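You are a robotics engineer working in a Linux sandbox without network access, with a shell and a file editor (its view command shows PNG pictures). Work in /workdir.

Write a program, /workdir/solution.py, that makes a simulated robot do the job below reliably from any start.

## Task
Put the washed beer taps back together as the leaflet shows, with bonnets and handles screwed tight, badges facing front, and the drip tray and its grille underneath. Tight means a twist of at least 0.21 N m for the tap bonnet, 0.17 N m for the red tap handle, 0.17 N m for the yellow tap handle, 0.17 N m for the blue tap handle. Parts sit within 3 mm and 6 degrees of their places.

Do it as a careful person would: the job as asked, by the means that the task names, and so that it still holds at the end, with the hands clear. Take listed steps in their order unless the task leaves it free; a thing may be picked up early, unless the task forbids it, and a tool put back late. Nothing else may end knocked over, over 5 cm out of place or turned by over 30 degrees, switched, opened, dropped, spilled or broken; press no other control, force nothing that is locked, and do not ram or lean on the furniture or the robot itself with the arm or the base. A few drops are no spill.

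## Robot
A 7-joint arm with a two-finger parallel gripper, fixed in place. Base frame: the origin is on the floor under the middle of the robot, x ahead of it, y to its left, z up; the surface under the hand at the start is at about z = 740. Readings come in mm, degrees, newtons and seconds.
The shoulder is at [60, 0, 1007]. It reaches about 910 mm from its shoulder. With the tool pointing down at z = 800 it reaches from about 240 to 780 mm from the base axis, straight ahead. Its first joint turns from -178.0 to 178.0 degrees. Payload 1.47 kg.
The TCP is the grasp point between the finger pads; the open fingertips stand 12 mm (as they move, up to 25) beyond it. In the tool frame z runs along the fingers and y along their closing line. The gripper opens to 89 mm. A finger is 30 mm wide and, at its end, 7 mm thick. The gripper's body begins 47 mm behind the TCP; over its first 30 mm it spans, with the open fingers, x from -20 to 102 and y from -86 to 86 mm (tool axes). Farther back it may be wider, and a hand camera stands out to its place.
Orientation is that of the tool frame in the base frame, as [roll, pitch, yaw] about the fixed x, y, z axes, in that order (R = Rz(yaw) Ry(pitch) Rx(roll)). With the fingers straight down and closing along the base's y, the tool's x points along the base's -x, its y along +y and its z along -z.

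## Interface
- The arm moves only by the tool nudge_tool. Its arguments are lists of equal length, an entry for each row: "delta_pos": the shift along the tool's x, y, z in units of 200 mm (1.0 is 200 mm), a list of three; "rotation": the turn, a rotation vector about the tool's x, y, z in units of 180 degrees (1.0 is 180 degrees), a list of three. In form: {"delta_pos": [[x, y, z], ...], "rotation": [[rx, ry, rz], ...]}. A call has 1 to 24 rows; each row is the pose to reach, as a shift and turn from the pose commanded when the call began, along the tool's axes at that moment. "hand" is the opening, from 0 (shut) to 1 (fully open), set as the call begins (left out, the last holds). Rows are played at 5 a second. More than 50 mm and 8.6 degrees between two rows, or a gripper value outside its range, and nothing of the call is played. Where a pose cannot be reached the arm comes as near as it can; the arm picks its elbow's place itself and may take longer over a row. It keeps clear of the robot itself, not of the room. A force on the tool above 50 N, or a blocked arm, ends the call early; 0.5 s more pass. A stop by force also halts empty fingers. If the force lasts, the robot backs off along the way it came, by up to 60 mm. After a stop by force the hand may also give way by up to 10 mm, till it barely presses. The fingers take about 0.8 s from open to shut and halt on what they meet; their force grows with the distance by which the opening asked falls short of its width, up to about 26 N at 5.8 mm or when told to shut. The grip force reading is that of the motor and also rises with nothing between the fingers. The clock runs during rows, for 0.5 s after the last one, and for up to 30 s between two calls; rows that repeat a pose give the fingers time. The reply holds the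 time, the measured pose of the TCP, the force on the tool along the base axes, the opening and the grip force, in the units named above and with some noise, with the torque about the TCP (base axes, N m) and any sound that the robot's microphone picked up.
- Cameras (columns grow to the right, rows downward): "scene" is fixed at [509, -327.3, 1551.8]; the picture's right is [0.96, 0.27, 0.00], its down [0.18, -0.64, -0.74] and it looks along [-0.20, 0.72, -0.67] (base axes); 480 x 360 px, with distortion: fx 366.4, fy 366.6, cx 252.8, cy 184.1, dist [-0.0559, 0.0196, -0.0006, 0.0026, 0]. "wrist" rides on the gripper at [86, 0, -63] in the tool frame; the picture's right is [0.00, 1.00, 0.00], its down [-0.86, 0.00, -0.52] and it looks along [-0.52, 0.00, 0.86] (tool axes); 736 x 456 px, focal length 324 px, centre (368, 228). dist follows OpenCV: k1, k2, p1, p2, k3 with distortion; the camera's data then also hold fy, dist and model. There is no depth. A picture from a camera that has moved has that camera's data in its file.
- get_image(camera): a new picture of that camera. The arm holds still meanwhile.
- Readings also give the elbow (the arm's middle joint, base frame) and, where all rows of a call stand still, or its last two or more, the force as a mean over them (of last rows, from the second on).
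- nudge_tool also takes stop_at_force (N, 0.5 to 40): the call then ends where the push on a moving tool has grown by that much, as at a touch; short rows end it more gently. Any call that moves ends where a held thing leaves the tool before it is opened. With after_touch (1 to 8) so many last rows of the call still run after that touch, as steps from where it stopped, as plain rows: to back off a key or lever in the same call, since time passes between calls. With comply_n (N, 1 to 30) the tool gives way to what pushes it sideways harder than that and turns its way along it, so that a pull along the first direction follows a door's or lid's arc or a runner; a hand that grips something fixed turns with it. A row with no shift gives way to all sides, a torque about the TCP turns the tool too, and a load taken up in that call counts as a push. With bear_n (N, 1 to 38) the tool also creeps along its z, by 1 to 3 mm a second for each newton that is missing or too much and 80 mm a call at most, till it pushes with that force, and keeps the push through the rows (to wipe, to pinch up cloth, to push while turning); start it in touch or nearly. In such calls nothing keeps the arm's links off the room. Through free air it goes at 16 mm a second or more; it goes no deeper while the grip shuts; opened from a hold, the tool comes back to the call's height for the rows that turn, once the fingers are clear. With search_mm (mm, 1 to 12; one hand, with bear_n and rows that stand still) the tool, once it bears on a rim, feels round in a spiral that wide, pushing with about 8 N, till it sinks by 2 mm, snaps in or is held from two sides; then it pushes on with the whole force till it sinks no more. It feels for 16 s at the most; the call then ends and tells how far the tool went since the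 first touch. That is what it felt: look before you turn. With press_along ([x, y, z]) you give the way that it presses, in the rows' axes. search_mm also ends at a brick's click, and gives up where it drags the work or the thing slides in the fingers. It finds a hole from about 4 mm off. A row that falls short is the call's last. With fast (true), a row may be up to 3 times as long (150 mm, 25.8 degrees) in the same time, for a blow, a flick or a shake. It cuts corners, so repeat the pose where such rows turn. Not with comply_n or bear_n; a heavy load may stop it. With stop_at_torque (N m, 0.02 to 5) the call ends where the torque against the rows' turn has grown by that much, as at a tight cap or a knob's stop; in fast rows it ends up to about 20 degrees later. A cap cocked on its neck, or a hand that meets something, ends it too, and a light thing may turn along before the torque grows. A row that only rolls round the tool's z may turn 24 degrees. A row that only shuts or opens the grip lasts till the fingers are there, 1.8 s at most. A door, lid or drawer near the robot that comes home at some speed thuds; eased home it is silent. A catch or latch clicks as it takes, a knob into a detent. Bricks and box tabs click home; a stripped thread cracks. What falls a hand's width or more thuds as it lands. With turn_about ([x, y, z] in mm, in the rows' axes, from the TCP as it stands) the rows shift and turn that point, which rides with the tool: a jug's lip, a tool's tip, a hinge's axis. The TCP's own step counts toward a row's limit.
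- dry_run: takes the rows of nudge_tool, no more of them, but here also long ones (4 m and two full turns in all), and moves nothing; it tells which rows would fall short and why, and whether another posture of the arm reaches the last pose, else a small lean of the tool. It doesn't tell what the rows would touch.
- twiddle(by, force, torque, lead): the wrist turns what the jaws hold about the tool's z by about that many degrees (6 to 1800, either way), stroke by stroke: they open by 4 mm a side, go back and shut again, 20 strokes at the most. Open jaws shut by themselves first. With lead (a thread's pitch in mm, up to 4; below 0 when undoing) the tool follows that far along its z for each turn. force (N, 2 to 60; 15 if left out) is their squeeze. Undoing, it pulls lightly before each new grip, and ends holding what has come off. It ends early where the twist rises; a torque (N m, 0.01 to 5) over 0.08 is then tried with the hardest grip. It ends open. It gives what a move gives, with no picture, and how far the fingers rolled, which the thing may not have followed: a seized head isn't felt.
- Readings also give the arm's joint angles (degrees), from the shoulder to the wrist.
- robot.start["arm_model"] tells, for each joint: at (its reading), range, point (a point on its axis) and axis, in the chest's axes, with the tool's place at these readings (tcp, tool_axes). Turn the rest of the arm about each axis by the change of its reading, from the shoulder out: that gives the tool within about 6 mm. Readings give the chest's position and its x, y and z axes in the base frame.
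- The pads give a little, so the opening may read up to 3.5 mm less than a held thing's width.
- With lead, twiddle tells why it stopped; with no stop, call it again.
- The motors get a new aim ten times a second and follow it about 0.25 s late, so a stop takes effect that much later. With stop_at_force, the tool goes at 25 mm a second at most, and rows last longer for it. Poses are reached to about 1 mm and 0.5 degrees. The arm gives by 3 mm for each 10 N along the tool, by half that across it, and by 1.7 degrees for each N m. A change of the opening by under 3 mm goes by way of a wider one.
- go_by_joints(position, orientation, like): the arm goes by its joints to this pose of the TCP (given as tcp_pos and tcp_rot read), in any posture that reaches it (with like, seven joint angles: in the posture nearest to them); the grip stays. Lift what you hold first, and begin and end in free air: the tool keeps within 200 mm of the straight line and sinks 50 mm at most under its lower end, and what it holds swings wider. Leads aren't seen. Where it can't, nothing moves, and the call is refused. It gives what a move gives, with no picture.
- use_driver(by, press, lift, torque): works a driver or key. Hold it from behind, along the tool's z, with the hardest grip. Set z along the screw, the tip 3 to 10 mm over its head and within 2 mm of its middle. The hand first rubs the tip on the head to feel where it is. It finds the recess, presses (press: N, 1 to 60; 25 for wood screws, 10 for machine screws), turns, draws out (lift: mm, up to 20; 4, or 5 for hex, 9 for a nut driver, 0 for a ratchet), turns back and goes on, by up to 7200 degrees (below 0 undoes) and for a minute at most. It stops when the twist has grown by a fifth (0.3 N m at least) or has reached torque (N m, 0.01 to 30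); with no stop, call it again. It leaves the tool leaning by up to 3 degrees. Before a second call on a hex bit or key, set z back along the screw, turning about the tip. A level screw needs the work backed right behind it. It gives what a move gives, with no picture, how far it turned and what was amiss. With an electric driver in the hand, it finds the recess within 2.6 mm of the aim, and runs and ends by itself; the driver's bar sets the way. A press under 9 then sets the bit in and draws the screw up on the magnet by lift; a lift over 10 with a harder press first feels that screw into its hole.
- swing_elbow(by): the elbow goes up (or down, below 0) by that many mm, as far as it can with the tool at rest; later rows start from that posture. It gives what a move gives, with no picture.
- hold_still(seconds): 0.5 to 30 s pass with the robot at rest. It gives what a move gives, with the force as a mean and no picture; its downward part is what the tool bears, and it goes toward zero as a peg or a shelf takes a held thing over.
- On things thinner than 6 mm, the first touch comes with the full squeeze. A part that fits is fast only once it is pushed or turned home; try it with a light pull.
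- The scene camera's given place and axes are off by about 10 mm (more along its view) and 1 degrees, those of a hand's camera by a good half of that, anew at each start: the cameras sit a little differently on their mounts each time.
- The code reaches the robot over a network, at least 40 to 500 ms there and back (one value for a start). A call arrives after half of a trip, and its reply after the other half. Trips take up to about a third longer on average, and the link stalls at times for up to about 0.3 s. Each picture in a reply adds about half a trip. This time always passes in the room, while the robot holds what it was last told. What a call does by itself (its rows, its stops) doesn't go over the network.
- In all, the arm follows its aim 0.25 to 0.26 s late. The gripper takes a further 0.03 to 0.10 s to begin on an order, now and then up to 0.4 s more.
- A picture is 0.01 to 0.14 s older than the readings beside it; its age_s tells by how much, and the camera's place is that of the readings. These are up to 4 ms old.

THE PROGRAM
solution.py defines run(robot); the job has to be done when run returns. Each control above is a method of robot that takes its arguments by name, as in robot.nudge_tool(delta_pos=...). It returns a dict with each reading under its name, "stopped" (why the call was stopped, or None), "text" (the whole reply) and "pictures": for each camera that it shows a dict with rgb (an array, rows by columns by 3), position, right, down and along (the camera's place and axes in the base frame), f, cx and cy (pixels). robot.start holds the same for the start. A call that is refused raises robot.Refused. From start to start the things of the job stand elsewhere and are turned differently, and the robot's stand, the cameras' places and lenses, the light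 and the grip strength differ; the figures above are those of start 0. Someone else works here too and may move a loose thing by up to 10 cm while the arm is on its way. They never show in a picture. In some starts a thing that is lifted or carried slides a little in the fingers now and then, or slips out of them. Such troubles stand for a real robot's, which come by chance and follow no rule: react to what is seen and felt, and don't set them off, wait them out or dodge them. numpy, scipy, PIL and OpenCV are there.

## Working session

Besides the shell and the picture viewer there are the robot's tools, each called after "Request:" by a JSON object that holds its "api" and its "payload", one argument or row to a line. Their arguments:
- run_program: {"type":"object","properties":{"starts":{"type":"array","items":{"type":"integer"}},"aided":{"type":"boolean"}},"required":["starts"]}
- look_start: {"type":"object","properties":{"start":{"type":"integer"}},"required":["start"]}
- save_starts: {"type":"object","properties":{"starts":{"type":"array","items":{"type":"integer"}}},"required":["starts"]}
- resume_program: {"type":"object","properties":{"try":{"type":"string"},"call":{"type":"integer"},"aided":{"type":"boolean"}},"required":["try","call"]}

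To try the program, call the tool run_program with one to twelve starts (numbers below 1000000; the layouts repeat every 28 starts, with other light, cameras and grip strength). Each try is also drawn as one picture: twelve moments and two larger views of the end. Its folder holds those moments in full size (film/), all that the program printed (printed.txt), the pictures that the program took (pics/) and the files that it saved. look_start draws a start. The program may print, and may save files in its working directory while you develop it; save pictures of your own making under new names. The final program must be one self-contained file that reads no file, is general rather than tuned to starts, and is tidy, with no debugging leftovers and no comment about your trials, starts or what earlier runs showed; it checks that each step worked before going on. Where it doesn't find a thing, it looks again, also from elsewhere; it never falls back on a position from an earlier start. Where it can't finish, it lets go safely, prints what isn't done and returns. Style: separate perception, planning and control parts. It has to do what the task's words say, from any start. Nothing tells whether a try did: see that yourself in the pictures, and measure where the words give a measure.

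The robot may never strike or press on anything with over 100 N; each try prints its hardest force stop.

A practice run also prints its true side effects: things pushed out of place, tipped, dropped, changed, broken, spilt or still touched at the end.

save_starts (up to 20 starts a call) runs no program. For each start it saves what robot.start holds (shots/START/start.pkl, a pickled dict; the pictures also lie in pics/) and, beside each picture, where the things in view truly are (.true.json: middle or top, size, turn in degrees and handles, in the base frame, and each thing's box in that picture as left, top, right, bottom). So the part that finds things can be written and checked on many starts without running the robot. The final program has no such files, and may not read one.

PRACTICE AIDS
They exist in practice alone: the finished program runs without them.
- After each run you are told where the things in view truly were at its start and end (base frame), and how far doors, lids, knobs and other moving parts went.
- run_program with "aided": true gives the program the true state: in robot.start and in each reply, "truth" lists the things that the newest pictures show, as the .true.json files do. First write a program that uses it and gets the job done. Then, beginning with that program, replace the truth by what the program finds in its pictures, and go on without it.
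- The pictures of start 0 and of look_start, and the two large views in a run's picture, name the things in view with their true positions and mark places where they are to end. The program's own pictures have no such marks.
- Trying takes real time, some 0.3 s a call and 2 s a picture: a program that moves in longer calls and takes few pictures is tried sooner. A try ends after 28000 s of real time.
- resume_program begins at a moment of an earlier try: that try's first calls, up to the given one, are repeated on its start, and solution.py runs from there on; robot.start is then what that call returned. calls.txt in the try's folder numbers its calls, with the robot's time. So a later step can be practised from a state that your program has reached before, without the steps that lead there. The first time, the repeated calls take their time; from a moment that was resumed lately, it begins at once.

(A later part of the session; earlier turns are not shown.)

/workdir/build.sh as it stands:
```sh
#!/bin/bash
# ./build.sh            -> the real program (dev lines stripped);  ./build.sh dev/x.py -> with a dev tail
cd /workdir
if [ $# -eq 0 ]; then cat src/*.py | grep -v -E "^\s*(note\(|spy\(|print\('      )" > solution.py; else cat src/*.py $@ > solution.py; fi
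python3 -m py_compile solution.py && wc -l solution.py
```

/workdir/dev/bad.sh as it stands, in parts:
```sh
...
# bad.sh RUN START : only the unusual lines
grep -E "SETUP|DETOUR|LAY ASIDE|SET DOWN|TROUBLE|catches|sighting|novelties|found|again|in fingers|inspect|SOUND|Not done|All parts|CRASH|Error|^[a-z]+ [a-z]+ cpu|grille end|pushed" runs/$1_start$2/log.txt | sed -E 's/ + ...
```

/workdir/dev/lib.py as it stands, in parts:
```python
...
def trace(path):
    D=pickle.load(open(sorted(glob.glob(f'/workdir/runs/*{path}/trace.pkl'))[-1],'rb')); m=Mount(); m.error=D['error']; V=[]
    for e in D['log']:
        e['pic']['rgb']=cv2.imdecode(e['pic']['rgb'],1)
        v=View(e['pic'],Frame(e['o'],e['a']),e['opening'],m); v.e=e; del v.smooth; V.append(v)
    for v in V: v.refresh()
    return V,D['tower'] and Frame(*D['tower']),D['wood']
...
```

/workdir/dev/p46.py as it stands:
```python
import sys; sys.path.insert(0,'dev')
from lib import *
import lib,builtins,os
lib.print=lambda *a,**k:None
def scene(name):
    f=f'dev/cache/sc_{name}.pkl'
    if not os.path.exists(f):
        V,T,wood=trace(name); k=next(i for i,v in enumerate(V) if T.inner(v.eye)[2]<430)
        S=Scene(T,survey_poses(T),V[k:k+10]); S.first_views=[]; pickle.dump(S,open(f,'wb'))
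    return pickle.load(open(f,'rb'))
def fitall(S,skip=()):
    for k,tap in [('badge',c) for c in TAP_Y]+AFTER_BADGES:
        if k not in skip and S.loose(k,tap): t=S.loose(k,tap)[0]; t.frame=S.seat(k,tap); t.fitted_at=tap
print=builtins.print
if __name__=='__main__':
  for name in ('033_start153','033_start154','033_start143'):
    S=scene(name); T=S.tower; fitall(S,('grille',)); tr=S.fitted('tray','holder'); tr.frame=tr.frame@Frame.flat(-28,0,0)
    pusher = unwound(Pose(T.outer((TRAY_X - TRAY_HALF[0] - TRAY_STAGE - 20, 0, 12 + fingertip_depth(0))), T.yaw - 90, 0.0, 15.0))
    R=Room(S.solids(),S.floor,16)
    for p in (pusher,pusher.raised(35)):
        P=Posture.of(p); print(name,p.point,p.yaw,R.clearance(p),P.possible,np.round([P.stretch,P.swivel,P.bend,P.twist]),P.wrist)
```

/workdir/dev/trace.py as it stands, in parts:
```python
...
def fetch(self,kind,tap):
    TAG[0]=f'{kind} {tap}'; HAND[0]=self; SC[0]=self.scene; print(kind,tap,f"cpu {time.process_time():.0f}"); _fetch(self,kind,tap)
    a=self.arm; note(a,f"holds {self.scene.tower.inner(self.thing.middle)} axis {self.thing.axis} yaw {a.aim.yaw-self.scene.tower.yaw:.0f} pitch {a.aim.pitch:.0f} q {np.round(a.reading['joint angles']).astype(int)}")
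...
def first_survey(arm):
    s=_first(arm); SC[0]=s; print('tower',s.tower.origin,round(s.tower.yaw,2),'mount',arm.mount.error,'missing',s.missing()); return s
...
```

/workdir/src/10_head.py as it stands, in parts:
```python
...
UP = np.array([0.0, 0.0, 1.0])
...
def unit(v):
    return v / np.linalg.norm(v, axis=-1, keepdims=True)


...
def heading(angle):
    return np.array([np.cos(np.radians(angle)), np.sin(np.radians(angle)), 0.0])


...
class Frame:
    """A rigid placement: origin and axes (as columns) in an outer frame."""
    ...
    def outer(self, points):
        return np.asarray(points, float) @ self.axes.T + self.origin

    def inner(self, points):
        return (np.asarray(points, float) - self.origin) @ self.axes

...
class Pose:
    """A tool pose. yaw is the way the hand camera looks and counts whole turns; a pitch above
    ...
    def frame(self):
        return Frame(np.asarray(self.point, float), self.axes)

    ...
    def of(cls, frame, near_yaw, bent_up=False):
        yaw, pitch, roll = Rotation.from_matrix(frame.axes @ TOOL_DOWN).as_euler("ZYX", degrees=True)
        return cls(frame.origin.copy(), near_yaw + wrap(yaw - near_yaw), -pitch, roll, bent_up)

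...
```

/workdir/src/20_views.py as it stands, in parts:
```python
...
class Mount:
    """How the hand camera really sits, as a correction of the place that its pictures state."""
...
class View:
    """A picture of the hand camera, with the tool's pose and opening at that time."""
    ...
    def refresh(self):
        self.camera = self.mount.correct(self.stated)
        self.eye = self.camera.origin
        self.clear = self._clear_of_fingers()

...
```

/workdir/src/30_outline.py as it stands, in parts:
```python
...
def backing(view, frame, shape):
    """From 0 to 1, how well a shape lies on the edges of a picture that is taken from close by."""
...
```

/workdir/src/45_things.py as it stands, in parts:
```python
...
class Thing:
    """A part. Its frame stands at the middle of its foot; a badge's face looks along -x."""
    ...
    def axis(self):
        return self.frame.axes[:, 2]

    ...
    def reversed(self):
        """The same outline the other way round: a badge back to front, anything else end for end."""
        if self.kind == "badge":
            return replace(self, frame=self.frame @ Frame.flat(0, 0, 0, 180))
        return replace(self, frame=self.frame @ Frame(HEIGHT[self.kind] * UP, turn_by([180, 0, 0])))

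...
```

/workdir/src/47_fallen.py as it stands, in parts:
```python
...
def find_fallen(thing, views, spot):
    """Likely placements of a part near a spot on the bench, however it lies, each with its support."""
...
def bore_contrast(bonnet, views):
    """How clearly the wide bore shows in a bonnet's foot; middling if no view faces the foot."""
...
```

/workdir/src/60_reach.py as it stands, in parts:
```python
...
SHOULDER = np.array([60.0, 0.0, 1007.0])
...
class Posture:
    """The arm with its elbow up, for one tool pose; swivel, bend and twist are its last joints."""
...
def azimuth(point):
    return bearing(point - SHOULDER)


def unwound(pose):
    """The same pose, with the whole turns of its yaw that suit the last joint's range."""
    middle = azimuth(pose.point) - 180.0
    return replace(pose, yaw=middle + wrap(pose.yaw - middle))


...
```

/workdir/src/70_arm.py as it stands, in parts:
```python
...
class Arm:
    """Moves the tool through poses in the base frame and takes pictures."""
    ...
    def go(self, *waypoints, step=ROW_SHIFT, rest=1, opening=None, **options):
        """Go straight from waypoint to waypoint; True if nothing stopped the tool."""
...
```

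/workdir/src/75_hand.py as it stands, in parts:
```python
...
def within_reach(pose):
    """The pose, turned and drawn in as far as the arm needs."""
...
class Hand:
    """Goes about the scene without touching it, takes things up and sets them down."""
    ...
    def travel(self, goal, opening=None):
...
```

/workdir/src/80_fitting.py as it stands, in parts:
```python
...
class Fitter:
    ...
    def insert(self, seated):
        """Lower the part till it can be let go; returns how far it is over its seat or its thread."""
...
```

View /workdir/v/a.png

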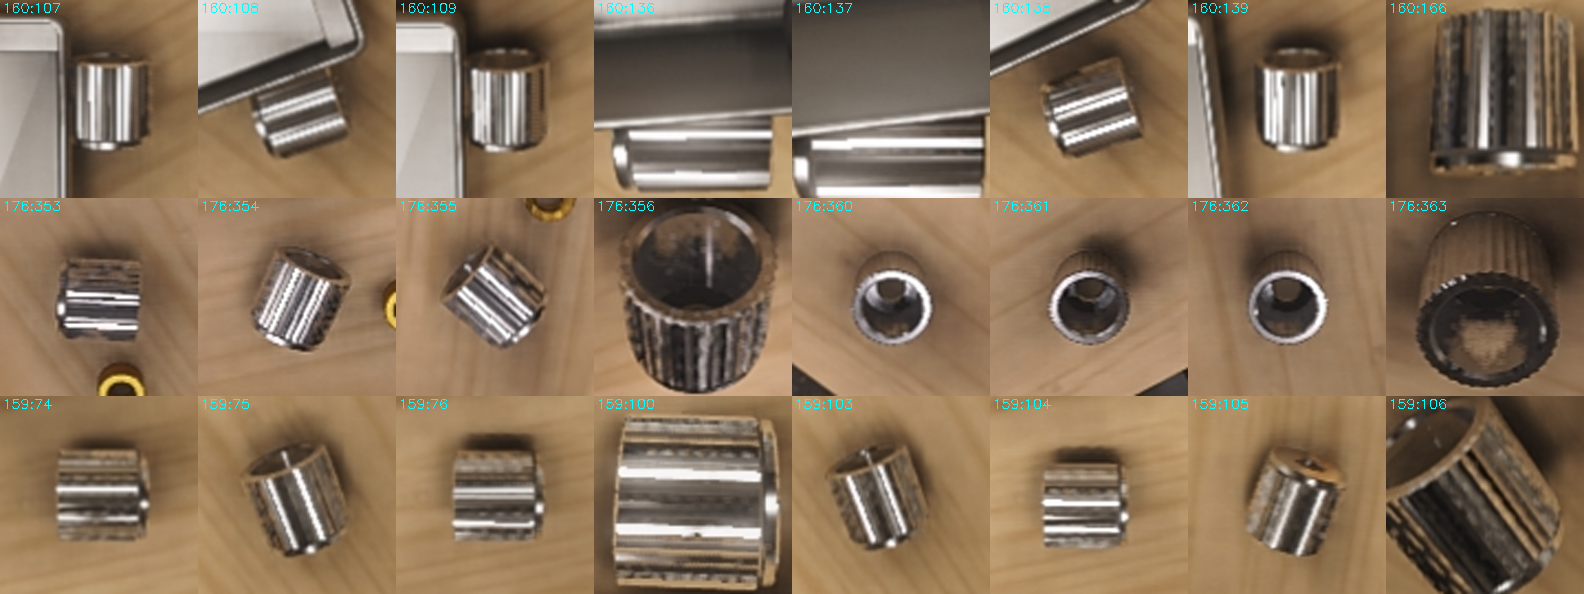

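```bash
cd /workdir; grep -n "def bonnet_shape" -A12 src/45_things.py; cat > dev/p64.py <<'EOF'
import sys; sys.path.insert(0,'dev')
from p46 import *
np.set_printoptions(precision=1,suppress=True,linewidth=200)
def load(name,idx):
    D=pickle.load(open(f'runs/{name}/trace.pkl','rb')); m=Mount(); m.error=D['error']; out=[]
    for k in idx:
        e=D['log'][k]; pic=dict(e['pic']); pic['rgb']=cv2.imdecode(pic['rgb'],1); v=View(pic,Frame(e['o'],e['a']),e['opening'],m); v.e=e; out.append(v)
    for v in out: v.refresh()
    return out,Frame(*D['tower']),D['wood']
if __name__=='__main__':
  for name,p,idx in (('036_start176',(-179,-226),(353,354,355,356)),('036_start176',(-279,-345),(360,361,362,363)),('036_start159',(-136,-257),(74,75,76,100)),('036_start159',(-143,-253),(103,104,105,106)),('036_start160',(-216,-346),(107,108,109,136)),('036_start159',(-220,-254),(70,71,72,73))):
    V,T,wood=load(name,idx)
    fits=sorted(find_fallen(Thing('bonnet',T),V[:3],T.outer((*p,0))),key=lambda x:-x[1])
    print(name,[(f.axis@T.axes,round(s,2)) for f,s in fits[:4]])
    f=fits[0][0]
    for v in V: print('    facing',round(unit(f.frame.inner(v.eye)-15*UP)[2],2),'foot',round(bore_contrast(f,[v]),1),'top',round(bore_contrast(f.reversed,[v]),1),'backing',round(backing(v,f.frame,f.shape),2),round(backing(v,f.reversed.frame,f.shape),2))
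EOF
python3 dev/p64.py
```

```text
110:def bonnet_shape(eye):
111-    """Its side mirrors the bench, so from above its top counts most. From below, its wide bore shows too."""
112-    radius, height = RADIUS["bonnet"], HEIGHT["bonnet"]
113-    outline = sleeve_shape(eye, radius, height)
114-    if unit(eye - height / 2 * UP)[2] > 0.4:
115-        return np.vstack([outline[::2], arc(height * UP, radius - 0.7, spacing=1.0)])
116-    if unit(eye)[2] < -0.2:
117-        return np.vstack([outline, arc((0, 0, 0), BONNET_BORE, spacing=1.0)])
118-    return outline
119-
120-
121-def handle_shape(eye):
122-    """A painted cone with a rounded top, on a metal ferrule, which the cone hides from above."""
036_start176 [(array([ 0.8, -0.6,  0. ]), 0.76), (array([-0.8,  0.6,  0. ]), 0.74), (array([ 0.8, -0.6, -0. ]), 0.7), (array([-0.8,  0.6, -0. ]), 0.68)]
    facing -0.01 foot 15.0 top 15.0 backing 0.77 0.77
    facing 0.32 foot 15.0 top 15.0 backing 0.9 0.87
    facing 0.25 foot 15.0 top 15.0 backing 0.77 0.77
    facing 0.84 foot 15.0 top 28.1 backing 0.66 0.74
036_start176 [(array([0., 0., 1.]), 0.82), (array([-0., -0., -1.]), 0.74), (array([0., 0., 1.]), 0.7), (array([-0.,  0., -1.]), 0.64)]
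    facing 0.95 foot 15.0 top 95.3 backing 0.87 0.83
    facing 0.95 foot 15.0 top 63.9 backing 0.85 0.79
    facing 0.95 foot 15.0 top 126.4 backing 0.85 0.82
    facing 0.84 foot 15.0 top 15.2 backing 0.76 0.75
036_start159 [(array([-1. ,  0.2,  0. ]), 0.58), (array([ 1. , -0.2,  0. ]), 0.58), (array([0.2, 1. , 0. ]), 0.56), (array([-1. ,  0.2,  0.1]), 0.5)]
    facing -0.19 foot 15.0 top 15.0 backing 0.75 0.75
    facing -0.11 foot 15.0 top 15.0 backing 0.62 0.62
    facing -0.35 foot 15.0 top 15.0 backing 0.76 0.78
    facing 0.11 foot 15.0 top 15.0 backing 0.5 0.5
036_start159 [(array([-1. ,  0.2,  0. ]), 0.55), (array([ 1. , -0.1,  0. ]), 0.54), (array([0., 0., 1.]), 0.53), (array([0.2, 1. , 0. ]), 0.47)]
    facing -0.09 foot 15.0 top 15.0 backing 0.64 0.64
    facing -0.32 foot 15.0 top 15.0 backing 0.83 0.82
    facing -0.1 foot 15.0 top 15.0 backing 0.6 0.6
    facing -0.28 foot 15.0 top 15.0 backing 0.32 0.32
036_start160 [(array([0.5, 0.9, 0. ]), 0.64), (array([-0.5, -0.9,  0. ]), 0.58), (array([ 0.9, -0.5,  0. ]), 0.57), (array([-0.9,  0.5,  0. ]), 0.52)]
    facing -0.03 foot 15.0 top 15.0 backing 0.82 0.82
    facing 0.31 foot 15.0 top 15.0 backing 0.7 0.59
    facing -0.03 foot 15.0 top 15.0 backing 0.74 0.74
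    facing 0.8 foot 15.0 top 1.9 backing 0.16 0.19
036_start159 [(array([ 1. , -0.3,  0. ]), 0.7), (array([-1. ,  0.3,  0. ]), 0.65), (array([ 1. , -0.3, -0.1]), 0.55), (array([-1. ,  0.3,  0. ]), 0.55)]
    facing 0.11 foot 15.0 top 15.0 backing 0.77 0.77
    facing 0.35 foot 15.0 top 15.0 backing 0.76 0.65
    facing 0.13 foot 15.0 top 15.0 backing 0.63 0.63
    facing -0.01 foot 15.0 top 15.0 backing 0.74 0.74
```

```bash
cd /workdir; cat > dev/x9.py <<'EOF'

def _run(robot):
    arm=Arm(robot); scene=first_survey(arm); hand=Hand(arm,scene); tower=scene.tower
    q=lambda:np.round(arm.reading['joint angles']).astype(int)
    def jump(tag,p):
        b=q()
        try: arm.jump(p); print(tag,'ok',b,q()); return True
        except robot.Refused as e: print(tag,'REFUSED',b,np.round(Posture.of(p).joints),e); return False
    def cart(tag,p):
        b=q(); ok=arm.go(p); print(tag,'cart',ok,b,q(),np.round(Posture.of(p).joints))
    hand.fetch('badge','blue')
    for tag,spot in (('std',tower.outer((-90,-290,280))),('high',tower.outer((-120,-290,380))),('hub',SHOULDER*[1,1,0]+500*heading(azimuth(tower.origin))+(scene.floor+420)*UP),('near',tower.outer((-170,-230,240)))):
        a=within_reach(unwound(Pose(spot,azimuth(spot)-180,-15.0))); b=replace(a,pitch=-80.0,bent_up=True)
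        print(tag,'bends',round(Posture.of(a).bend),round(Posture.of(b).bend))
        hand.travel(a)
        if jump(tag+' up',b) or jump(tag+' up again',b):
            if not (jump(tag+' down',a) or jump(tag+' down again',a)): cart(tag+' down',a)
        cart(tag+' up',b); cart(tag+' down',a)
EOF
./build.sh dev/trace.py dev/x9.py
```

```text
2812 solution.py
```

Request:
{"api": "run_program", "payload": {
  "starts": [155,159]
}}

```text
start 155: the program ran to its end; ended at 115 s after 50 calls; force stops 0; side effects: tap badge is still touched; picture: runs/037_start155/film.png
truly, at the start (base frame, mm): ball washer middle [516.0, 253.0, 745.0], turned 29.0 degrees; seal ring middle [484.0, 442.0, 744.0], turned -64.0 degrees; brass collar middle [632.0, 284.0, 746.0], turned -127.0 degrees; red badge middle [154.0, 728.0, 785.0], turned -52.0 degrees; ball washer middle [373.0, 357.0, 745.0], turned 146.0 degrees; seal ring middle [422.0, 312.0, 744.0], turned -76.0 degrees; brass collar middle [440.0, 183.0, 746.0], turned 35.0 degrees; yellow badge middle [217.0, 777.0, 785.0], turned -52.0 degrees; ball washer middle [661.0, 229.0, 745.0], turned -18.0 degrees; seal ring middle [543.0, 312.0, 744.0], turned -41.0 degrees; brass collar middle [549.0, 153.0, 746.0], turned 38.0 degrees; blue badge middle [90.0, 679.0, 785.0], turned -52.0 degrees; drip tray middle [246.0, 436.0, 752.0], turned -36.0 degrees; drip grille middle [633.0, 444.0, 751.0], turned -46.0 degrees; tap bonnet middle [481.0, 343.0, 755.0], turned 123.0 degrees; red tap handle middle [196.0, 626.0, 796.0], turned 136.0 degrees
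truly, at the end (base frame, mm): ball washer middle [516.0, 253.0, 745.0], turned 29.0 degrees; seal ring middle [484.0, 442.0, 744.0], turned -64.0 degrees; brass collar middle [632.0, 284.0, 746.0], turned -127.0 degrees; red badge middle [154.0, 728.0, 785.0], turned -52.0 degrees; ball washer middle [373.0, 357.0, 745.0], turned 146.0 degrees; seal ring middle [422.0, 312.0, 744.0], turned -76.0 degrees; brass collar middle [440.0, 183.0, 746.0], turned 35.0 degrees; yellow badge middle [217.0, 777.0, 785.0], turned -52.0 degrees; ball washer middle [661.0, 229.0, 745.0], turned -18.0 degrees; seal ring middle [543.0, 312.0, 744.0], turned -41.0 degrees; brass collar middle [549.0, 153.0, 746.0], turned 38.0 degrees; blue badge middle [475.0, 314.0, 956.0], turned -52.0 degrees; drip tray middle [246.0, 436.0, 752.0], turned -36.0 degrees; drip grille middle [633.0, 444.0, 751.0], turned -46.0 degrees; tap bonnet middle [481.0, 343.0, 755.0], turned 123.0 degrees; red tap handle middle [196.0, 626.0, 796.0], turned 136.0 degrees

start 159: the program ran to its end; ended at 130 s after 51 calls; force stops 0; side effects: tap badge is still touched; picture: runs/037_start159/film.png
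truly, at the start (base frame, mm): ball washer middle [510.0, 205.0, 745.0], turned 63.0 degrees; seal ring middle [582.0, 224.0, 744.0], turned -88.0 degrees; brass collar middle [247.0, 232.0, 746.0], turned 126.0 degrees; red badge middle [117.0, 676.0, 785.0], turned -29.0 degrees; ball washer middle [402.0, 183.0, 745.0], turned -27.0 degrees; seal ring middle [454.0, 122.0, 744.0], turned 142.0 degrees; brass collar middle [644.0, 196.0, 746.0], turned 175.0 degrees; yellow badge middle [156.0, 746.0, 785.0], turned -29.0 degrees; ball washer middle [305.0, 180.0, 745.0], turned -150.0 degrees; seal ring middle [304.0, 275.0, 744.0], turned -67.0 degrees; brass collar middle [507.0, 130.0, 746.0], turned 28.0 degrees; blue badge middle [78.0, 606.0, 785.0], turned -29.0 degrees; drip tray middle [211.0, 377.0, 752.0], turned -47.0 degrees; drip grille middle [555.0, 367.0, 751.0], turned -42.0 degrees; tap bonnet middle [412.0, 322.0, 755.0], turned 131.0 degrees; red tap handle middle [119.0, 495.0, 796.0], turned -24.0 degrees
truly, at the end (base frame, mm): ball washer middle [510.0, 205.0, 745.0], turned 63.0 degrees; seal ring middle [582.0, 224.0, 744.0], turned -88.0 degrees; brass collar middle [247.0, 232.0, 746.0], turned 126.0 degrees; ball washer middle [402.0, 183.0, 745.0], turned -27.0 degrees; seal ring middle [454.0, 122.0, 744.0], turned 142.0 degrees; brass collar middle [644.0, 196.0, 746.0], turned 175.0 degrees; ball washer middle [305.0, 180.0, 745.0], turned -150.0 degrees; seal ring middle [304.0, 275.0, 744.0], turned -67.0 degrees; brass collar middle [507.0, 130.0, 746.0], turned 28.0 degrees; blue badge middle [406.0, 243.0, 955.0], turned -55.0 degrees; drip tray middle [211.0, 377.0, 752.0], turned -47.0 degrees; drip grille middle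 [555.0, 367.0, 751.0], turned -42.0 degrees; tap bonnet middle [412.0, 322.0, 755.0], turned 131.0 degrees; red tap handle middle [119.0, 495.0, 796.0], turned -24.0 degrees; tap bonnet middle [470.0, 288.0, 755.0], turned -1.0 degrees; tap bonnet middle [453.0, 209.0, 755.0], turned 135.0 degrees
```

```bash
cd /workdir; cp dev/fallback_035.py solution.py; for s in 155 159; do grep -E "^(std|high|hub|near)|Error|CRASH" runs/037_start$s/log.txt | sed -E 's/ +/ /g' | cut -c1-150; done
```

```text
std bends 55 -56
std up ok [34 14 -2 96 0 55 0] [-22 37 67 137 13 -59 -39]
std down ok [-22 37 67 137 13 -59 -39] [31 14 1 96 -1 55 0]
std up cart True [31 14 1 96 -1 55 0] [ 32 18 1 138 0 -56 -1] [ 32. -10. 0. 100. 0. -56. -0.]
std down cart True [ 32 18 1 138 0 -56 -1] [32 14 1 96 0 56 0] [ 32. -10. 0. 100. -0. 55. 0.]
high bends 70 -40
high up REFUSED [31 8 1 87 0 70 0] [ 32. -10. 0. 100. -0. -40. 0.] it found no way there; nothing moved
high up again REFUSED [31 8 1 87 0 70 0] [ 32. -10. 0. 100. -0. -40. 0.] it found no way there; nothing moved
high up cart True [31 8 1 87 0 70 0] [ 33 -2 -1 142 0 -41 0] [ 32. -10. 0. 100. -0. -40. 0.]
high down cart True [ 33 -2 -1 142 0 -41 0] [34 8 -2 87 0 70 0] [ 32. -10. 0. 100. 0. 70. 0.]
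hub bends 74 -32
hub up ok [46 -7 12 97 1 74 -1] [ 6 -28 34 151 -38 -39 44]
hub down ok [ 6 -28 34 151 -38 -39 44] [50 -6 7 97 1 75 -1]
hub up cart True [50 -6 7 97 1 75 -1] [ 60 -22 -1 154 2 -32 -2] [ 58. -10. 0. 100. 0. -32. 0.]
hub down cart True [ 60 -22 -1 154 2 -32 -2] [54 -6 4 97 0 74 0] [ 58. -10. 0. 100. -0. 74. 0.]
near bends 45 -71
near up REFUSED [ 43 -2 -6 122 0 45 0] [ 37. -10. 0. 100. -0. -71. 0.] it found no way there; nothing moved
near up again REFUSED [ 43 -2 -6 122 0 45 0] [ 37. -10. 0. 100. -0. -71. 0.] it found no way there; nothing moved
near up cart True [ 43 -2 -6 122 0 45 0] [ 24 17 13 155 1 -72 -4] [ 37. -10. 0. 100. -0. -71. 0.]
near down cart True [ 24 17 13 155 1 -72 -4] [ 57 -2 -20 122 -1 45 1] [ 37. -10. 0. 100. 0. 45. -0.]
std bends 52 -63
std up REFUSED [ 31 -5 -1 119 0 52 0] [ 30. -10. 0. 100. -0. -63. 0.] it found no way there; nothing moved
std up again REFUSED [ 31 -5 -1 119 0 52 0] [ 30. -10. 0. 100. -0. -63. 0.] it found no way there; nothing moved
std up cart True [ 31 -5 -1 119 0 52 0] [ 28 5 2 158 0 -63 0] [ 30. -10. 0. 100. -0. -63. 0.]
std down cart True [ 28 5 2 158 0 -63 0] [ 39 -5 -8 118 -1 52 1] [ 30. -10. 0. 100. 0. 52. -0.]
high bends 68 -40
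high up ok [ 38 -11 -8 108 -2 68 1] [-34 -32 45 157 -36 -48 45]
high down ok [-34 -32 45 157 -36 -48 45] [ 28 -11 1 109 0 68 0]
high up cart True [ 28 -11 1 109 0 68 0] [ 29 -21 0 161 1 -40 0] [ 29. -10. 0. 100. -0. -40. 0.]
high down cart True [ 29 -21 0 161 1 -40 0] [ 28 -12 1 109 0 68 0] [ 29. -10. 0. 100. 0. 68. 0.]
hub bends 75 -32
hub up ok [41 -7 18 97 2 75 -2] [108 -27 -32 151 36 -38 -41]
hub down ok [108 -27 -32 151 36 -38 -41] [60 -6 0 97 0 74 0]
hub up cart True [60 -6 0 97 0 74 0] [ 60 -23 1 154 1 -32 -1] [ 60. -10. 0. 100. 0. -32. 0.]
hub down cart True [ 60 -23 1 154 1 -32 -1] [58 -6 2 97 0 75 0] [ 60. -10. 0. 100. -0. 75. 0.]
near bends 46 -81
near up REFUSED [ 44 -21 -8 140 -5 46 4] [ 35. -10. 0. 100. -0. -81. 0.] it found no way there; nothing moved
near up again REFUSED [ 44 -21 -8 140 -5 46 4] [ 35. -10. 0. 100. -0. -81. 0.] it found no way there; nothing moved
near up cart True [ 44 -21 -8 140 -5 46 4] [ 24 7 12 173 1 -81 -1] [ 35. -10. 0. 100. -0. -81. 0.]
near down cart True [ 24 7 12 173 1 -81 -1] [ 50 -22 -14 140 -8 46 6] [ 35. -10. 0. 100. 0. 46. 0.]
```

```bash
cd /workdir; ls; wc -l src/*; cat build.sh; cat dev/ed.py; ls runs 2>/dev/null | tail -20
```

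```text
__pycache__
build.sh
dev
pics
runs
shots
solution.py
src
src_v1
start0
v
   157 src/10_head.py
    58 src/15_solids.py
   176 src/20_views.py
   201 src/30_outline.py
    84 src/40_tower.py
   270 src/45_things.py
   140 src/47_fallen.py
    69 src/48_room.py
   184 src/50_scene.py
   207 src/60_reach.py
   356 src/65_grips.py
   174 src/70_arm.py
   353 src/75_hand.py
   224 src/80_fitting.py
    71 src/90_run.py
  2724 total
#!/bin/bash
# ./build.sh            -> the real program (dev lines stripped);  ./build.sh dev/x.py -> with a dev tail
cd /workdir
if [ $# -eq 0 ]; then cat src/*.py | grep -v -E "^\s*(note\(|spy\(|print\('      )" > solution.py; else cat src/*.py $@ > solution.py; fi
python3 -m py_compile solution.py && wc -l solution.py
def sub(path, old, new, count=1):
    path='/workdir/src/'+path
    s=open(path).read(); assert old in s, (path, old); open(path,'w').write(s.replace(old,new,count))
def between(path, start, end, new):
    path='/workdir/src/'+path
    s=open(path).read(); i=s.index(start); j=s.index(end,i) if end else len(s); open(path,'w').write(s[:i]+new+s[j:])
035_start1011
035_start1012
035_start1013
035_start1014
035_start1015
035_start1017
035_start1018
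035_start1019
035_start1020
035_start1021
036_start143
036_start147
036_start155
036_start159
036_start160
036_start165
036_start176
036_start4
037_start155
037_start159
```

```bash
cd /workdir; cat src/75_hand.py
```

```text
# ======================================================================================
# Control: looking round, fetching and carrying
# ======================================================================================

# Tool poses in the tower's frame (point, yaw, pitch) from which the whole work place is seen.
SURVEY = [((-215, 30, 330), -30, 22), ((-270, 220, 330), -25, 10), ((-290, 290, 290), -5, 0),
          ((-230, -190, 330), -50, 0), ((-230, -260, 330), -130, -10), ((-60, -290, 310), -180, -28),
          ((-15, 0, 375), -180, -27), ((-150, 230, 320), -180, -20), ((-250, 130, 330), -270, 0),
          ((-110, -190, 330), -265, 22)]
# Turns of the hand and shifts to the left with which one spot is looked at, the most wanted first.
SIDES = [(70, 0), (0, 0), (-70, 0), (120, 0), (-120, 0), (70, -70), (-70, 70), (0, 110), (0, -110), (90, -140), (-90, 140)]
SURE_RATING, LEAST_RATING = 0.64, 0.42

# Shifts along a seat's x and y, and turns about its z, with which a part that catches is tried again.
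ROUND_NUDGES = [(*(radius * heading(angle))[:2], 0.0)
                for radius, angles in ((1.8, range(0, 360, 90)), (3.5, range(22, 360, 45))) for angle in angles]
BADGE_NUDGES = [sign * np.array(nudge) for nudge in ((0, 2.5, 0), (0, 0, 3), (1.5, 0, 0), (0, 4.5, 0), (0, 0, 6), (3, 0, 0))
                for sign in (1, -1)]


def within_reach(pose):
    """The pose, turned and drawn in as far as the arm needs."""
    for _ in range(40):
        posture = Posture.of(pose)
        if abs(posture.twist) > WIDEST_TWIST - 8:
            pose = replace(pose, yaw=pose.yaw + 4 * np.sign(posture.twist))
        elif posture.stretch > LONGEST_STRETCH - 18:
            pose = pose.shifted(-10 * heading(azimuth(pose.point)))
    return pose


def survey_poses(tower):
    return [within_reach(Pose(tower.outer(point), tower.yaw + yaw, pitch)) for point, yaw, pitch in SURVEY]


def first_survey(arm):
    """Find the tower from high up, look at the bench from all round it, and build the scene."""
    views, sightings = [], []
    for side in (20, 60, -25, 0, 40, -50):
        pose = Pose(SHOULDER * [1, 1, 0] + 340 * heading(side) + (NOMINAL_BENCH_Z + 430) * UP, side - 40.0)
        (arm.move if views else arm.jump)(pose)
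        views.append(arm.look())
        sightings.append(find_tower(views[-1]))
        if sightings[-1][1] > 0.75:
            break
    rough, score = max(sightings, key=lambda sighting: sighting[1])
    if score < 0.55:
        raise Trouble("the tower is nowhere to be seen")
    survey = survey_poses(rough)
    for pose in survey:
        arm.move(pose, rest=2)
        views.append(arm.look())
    calibrate(arm.mount, views)
    tower, support = refine_tower(views[-len(survey):], rough)
    if support < GOOD_SUPPORT:
        raise Trouble("the tower's place could not be measured")
    return Scene(tower, survey, views[-len(survey):])


class Hand:
    """Goes about the scene without touching it, takes things up and sets them down."""

    def __init__(self, arm, scene):
        self.arm, self.scene = arm, scene
        self.thing, self.held = None, None
        self.perch = arm.aim

    def room(self, opening):
        load = [solid.within(self.held) for solid in self.thing.body] if self.thing else []
        return Room(self.scene.solids(self.thing), self.scene.floor, opening, load)

    def travel(self, goal, opening=None):
        arm = self.arm
        if goal.bent_up != arm.aim.bent_up:
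            tower = self.scene.tower
            spot = tower.outer((-90, np.copysign(290, tower.inner(goal.point)[1] - 150), 280))
            switch = within_reach(unwound(Pose(spot, azimuth(spot) - 180, -15.0)))
            postures = [switch, replace(switch, pitch=-80.0, bent_up=True)]
            self.travel(postures[arm.aim.bent_up], opening)
            arm.jump(postures[goal.bent_up])
        way = self.room(max(arm.opening, opening or 0.0)).route(arm.aim, goal)
        if way is None:
            raise NoWay("there is no clear way")
        if len(way) > 1 and not self.thing:
            arm.move(way[0], opening=opening, rest=0)
            arm.raise_elbow()
            way, opening = way[1:], None
        arm.move(*way, opening=opening)
        arm.raise_elbow()
        self.perch = goal

    def back_off(self):
        """Go up again to where the last way through free air ended."""
        arm = self.arm
        if np.linalg.norm((self.perch.point - arm.aim.point)[:2]) < 80 and self.perch.point[2] > arm.aim.point[2]:
            arm.go(arm.aim.at_height(self.perch.point[2]), step=10.0, stop_at_force=20)

    def lookouts(self, poses):
        """These poses, each drawn in and raised as far as is needed to be in reach and well clear."""
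        room = self.room(FULL_OPENING)
        for pose in poses:
            raised = (within_reach(pose.raised(rise)) for rise in range(0, 200, 20))
            yield from islice((higher for higher in raised if room.clearance(higher) > 15), 1)

    def look_from(self, poses):
        arm, views = self.arm, []
        for pose in self.lookouts(poses):
            with suppress(NoWay):
                self.travel(pose)
                if arm.opening < FULL_OPENING - 5:
                    arm.set_opening(FULL_OPENING)
                views.append(arm.look())
        return views

    def look_around(self, point):
        """Pictures of a spot from three sides, from which nothing hides it if that can be."""
        back, above = azimuth(point) - 180, point + 170 * UP
        poses = self.lookouts(Pose(above - 20 * heading(back + turn) - aside * heading(back + 90), back + turn, -12.0)
                              for turn, aside in SIDES)
        poses = sorted(poses, key=lambda pose: not self.scene.in_sight(pose.frame.outer(CAMERA_IN_TOOL), point))
        return self.look_from(sorted(poses[:3], key=lambda pose: -pose.yaw))

    def look_elsewhere(self):
        """Look for the missing things from other places than before."""
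        shifts = self.scene.tower.axes @ np.array([[45, -45, -40], [-45, 45, -40]]).T
        for shift in shifts.T:
            if self.scene.missing():
                self.scene.take_stock(self.look_from([pose.shifted(shift) for pose in self.scene.survey]))

    def look_at(self, point):
        """Pictures of a point on the tower from both its sides."""
        back = azimuth(point) - 180
        return self.look_from([Pose(point + 50 * UP + 40 * heading(back), back + turn, -10.0) for turn in (100, -100)])

    def sightings(self, thing, seat):
        """Look for a lost thing further and further afield; yields where it may be, with a rating."""
        scene = self.scene
        last = thing.middle * [1, 1, 0] + scene.floor * UP
        over = thing.kind not in PANS and np.linalg.norm((last - seat.origin)[:2]) < 30
        close = self.look_at(seat.outer(HEIGHT[thing.kind] * UP)) if over else []
        if over and thing.kind not in RINGS:
            found, support = over_seat(thing, close, seat)
            yield found, support + 0.1
        close += self.look_around(last)
        yield from scene.sight_standing(thing, close, scene.around(last, 140)) if close else ()
        yield from scene.sight(thing, close, last)
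        wide = self.look_from(scene.survey)
        yield from scene.sight_standing(thing, wide, Plan(scene.tower, WORK_X, WORK_Y, 1.5))
        spots = scene.novelties(wide, last)
        print('      novelties', [scene.tower.inner(spot)[:2] for spot in spots])
        for spot in spots[:8]:
            yield from scene.sight(thing, wide + close + self.look_around(spot), spot)

    def search(self, thing, seat):
        """Take the first sure sighting of a lost thing, or else the best; False if none will do."""
        best, top = None, LEAST_RATING
        for found, rating in self.sightings(thing, seat):
            print('      sighting', found and (self.scene.tower.inner(found.middle), found.axis, self.scene.vacant(found)), f'{rating:.2f}')
            if found and self.scene.vacant(found):
                rating -= 0.15 * sum(np.linalg.norm(found.middle - place) < 10 for place in thing.false_places)
                best, top = (found, rating) if rating > top else (best, top)
                if top >= SURE_RATING:
                    break
        if best:
            thing.frame, thing.confirmed = best.frame, np.linalg.norm(best.middle - thing.middle) < 3.0
            self.scene.things.append(thing)
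        return bool(best)

    def choose(self, things, tap):
        """Of some things, the one that is easiest to get, and its grip."""
        for plan in (plan_transfer, plan_detour, plan_clearing):
            options = [(thing, plan(self.scene, thing, tap)) for thing in things]
            options = [(thing, grip) for thing, grip in options if grip]
            if options:
                return min(options, key=lambda option: option[1].cost)
        doubtful = [thing for thing in things if not thing.false_places]
        for thing in doubtful:
            self.scene.lose(thing, checked=True)
        raise (Trouble if doubtful else Hopeless)("it is out of reach" if things else "it is nowhere to be seen")

    def look_again(self, thing):
        """Measure from three sides where a loose thing is; returns how far from its known place."""
        before = thing.middle
        if not self.scene.find_again(thing, self.look_around(before)):
            self.scene.lose(thing, checked=bool(thing.false_places or thing.lying))
            raise Trouble("it is no longer where it was")
        return np.linalg.norm(thing.middle - before)

    def fetch(self, kind, tap):
        """Take up a part of this kind, after a last look at it from close by."""
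        scene = self.scene
        if not scene.loose(kind, tap):
            self.look_elsewhere()
        if not scene.loose(kind, tap):
            self.search(Thing(kind, Frame(scene.survey[0].point, np.eye(3)), tap * (kind in COLOURED)), scene.seat(kind, tap))
        thing, grip = self.choose(scene.loose(kind, tap), tap)
        for _ in range(4):
            thing.missed_grips += (grip.pose,)
            self.travel(grip.pose.raised(grip.hover), grip.opening)
            hold = thing.frame.inverse() @ grip.pose.frame
            if scene.in_place(thing, self.arm.look()) or thing.confirmed:
                thing.confirmed = False
                return self.grasp(thing, replace(grip, pose=Pose.of(thing.frame @ hold, grip.pose.yaw, grip.pose.bent_up)))
            thing.missed_grips = thing.missed_grips[:-1]
            thing.confirmed = self.look_again(thing) < 3.0
            thing, grip = self.choose([thing], tap)
        raise Trouble("it does not keep still")

    def grasp(self, thing, grip):
        arm, pose = self.arm, grip.pose
        arrived = arm.go(pose.raised(grip.hover - 3), pose.raised(3.0), pose, step=5.0, stop_at_force=5)
        note(arm, f"miss {pose.frame.inner(arm.pose.point)}")
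        if not arrived and arm.pose.point[2] - pose.point[2] > 3.0:
            self.scene.lose(thing)
            raise Trouble("the fingers met something on their way down to it")
        arm.trim(pose, pose.axes[:, 1:2])
        width = arm.set_opening(0.0)
        if abs(width - WIDTH[thing.kind] + 0.5) > (13.0 if grip.rough else 2.2):
            arm.set_opening(max(grip.opening, width + 4))
            self.scene.lose(thing, checked=True)
            raise Trouble(f"the fingers shut to {width:.1f} mm on it")
        self.thing, self.held, thing.missed_grips = thing, hold_of(thing, pose), thing.missed_grips[:-1]
        self.held.origin[[0, 2]] += (pose.point - arm.pose.point) @ pose.axes[:, [0, 2]]
        arm.load_width = width
        if not arm.go(pose.raised(1.1 * grip.hover), step=10.0, stop_at_force=12, rest=0):
            self.release(8)
            thing.missed_grips += (pose,)
            raise Trouble("it does not come free")
        if grip.rough:
            self.lay_aside()
            raise Trouble("it had to be taken into the open first")

    def bring(self, plan, rise):
        """Carry the load to some height over where a plan wants the tool; the plan's result or None.

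        The load is looked at there, and the plan is made anew if it has moved in the fingers.
        """
        arm, thing = self.arm, self.thing
        for _ in range(3):
            thing.frame = arm.tool @ self.held
            placing = plan(arm.pose)
            if placing is None:
                return None
            self.travel(placing.pose.raised(rise))
            moved = in_fingers(replace(thing, frame=arm.tool @ self.held), arm.look())
            if moved is None:
                break
            self.held = arm.tool.inverse() @ moved
        return placing

    def lower(self, rest, force, below=8.0):
        """Lower the hand till it meets something; returns how high over the given pose it then is."""
        arm, slow, above = self.arm, rest.raised(5.0), rest.at_height(self.arm.aim.point[2] - 2.0)
        if above.point[2] < slow.point[2] + 1 or arm.go(above, slow, step=5.0, stop_at_force=force, rest=0):
            arm.go(rest.raised(-below), step=2.5, stop_at_force=force)
        return arm.pose.point[2] - rest.point[2]

    def feel_in(self, seated, seat, slack, force, nudges):
        """Lower the load to its seat; returns how high over that it then is.

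        Where it catches more than slack too high, it is lowered again at the place to which the
        hand has given way, at the same place, and with each nudge round the deepest place so far.
        """
        arm, height = self.arm, self.lower(seated, force)
        trial, lowest, pending = seated, np.inf, []
        for _ in range(2 * len(nudges)):
            note(arm, f"{'rests' if height < slack else 'catches'} at {height:.1f} off {(arm.pose.point - seated.point) @ seat.axes[:, :2]} turn {trial.yaw - seated.yaw:.0f}")
            if height < lowest - 0.8:
                nudged = [trial.shifted(seat.axes @ (x, y, 0)).turned_about(seat.origin, turn) for x, y, turn in nudges]
                lowest, pending = height, [trial.shifted((arm.pose.point - trial.point) * [1, 1, 0]), trial, *nudged, trial]
            if height < slack or not pending:
                break
            trial = pending.pop(0)
            arm.move(arm.aim.raised(5.0), trial.at_height(arm.aim.point[2] + 5.0), step=4.0)
            height = self.lower(trial, force)
        return height

    def release(self, play):
        thing, self.thing = self.thing, None
        thing.frame, self.arm.load_width = self.arm.tool @ self.held, 0.0
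        self.arm.set_opening(WIDTH[thing.kind] + play)

    def set_down(self, tap):
        """Set the load down where it is easy to take up again, and see how it has come to rest."""
        thing = self.thing
        stopover = self.bring(lambda pose: plan_stopover(self.scene, thing, tap, pose), 35.0)
        if stopover is None:
            return self.lay_aside()
        rest = stopover.pose.frame @ self.held
        if thing.kind == "badge" and rest.axes[2, 2] > 0.99:
            self.feel_in(stopover.pose, rest, 4.0, 5, BADGE_NUDGES)
        else:
            self.lower(stopover.pose, 5, below=25.0)
        self.release(8)
        thing.frame, thing.missed_grips, thing.false_places = rest, (), ()
        if not thing.lying:
            thing.frame = thing.pointing(thing.axis * UP).frame
        self.back_off()
        self.look_again(thing)

    def lay_aside(self):
        """Lower the load onto a free part of the bench, however it hangs, and let go of it there."""
        thing = self.thing
        spot = next(iter(self.scene.free_spots(thing)), self.scene.survey[1].point * [1, 1, 0] + self.scene.floor * UP)
        low = Pose(spot + 20 * UP, azimuth(spot) - 180, -20.0)
        self.travel(low.raised(150))
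        self.lower(low, 5, below=0.0)
        self.release(12)
        self.scene.lose(thing)
        self.arm.move(low.raised(150))

    def straighten(self):
        """Rise out of a strained posture and take an easy one."""
        arm, high = self.arm, self.scene.floor + 430
        arm.go(arm.aim.at_height(high), stop_at_force=15)
        side = azimuth(arm.aim.point)
        self.perch = Pose(SHOULDER * [1, 1, 0] + 380 * heading(side) + high * UP, side - 180)
        arm.jump(self.perch)

    def recover(self, trouble, tap):
        """After some trouble, get the hand empty and into free air."""
        arm, thing = self.arm, self.thing
        if thing and isinstance(trouble, Slipped):
            thing.frame, thing.false_places, self.thing, arm.load_width = trouble.tool @ self.held, (), None, 0.0
            self.scene.lose(thing)
            arm.set_opening(WIDTH[thing.kind] + 6)
        self.back_off()
        if isinstance(trouble, Strained):
            self.straighten()
        if self.thing:
            self.set_down(tap)

    def let_go(self, trouble, tap):
        """When a step is given up, leave nothing in the hand."""
        for _ in range(3):
            try:
                return self.recover(trouble, tap)
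            except (Trouble, self.arm.robot.Refused) as problem:
                trouble = problem
        if self.thing:
            with suppress(Trouble):
                self.lower(self.arm.aim.at_height(self.scene.floor + 30), 5)
            self.scene.lose(self.thing)
            self.release(12)

    def park(self):
        """End high up and clear of everything."""
        try:
            self.travel(self.scene.survey[0], FULL_OPENING)
        except (Trouble, self.arm.robot.Refused):
            self.arm.go(self.arm.aim.raised(80), stop_at_force=5)
```

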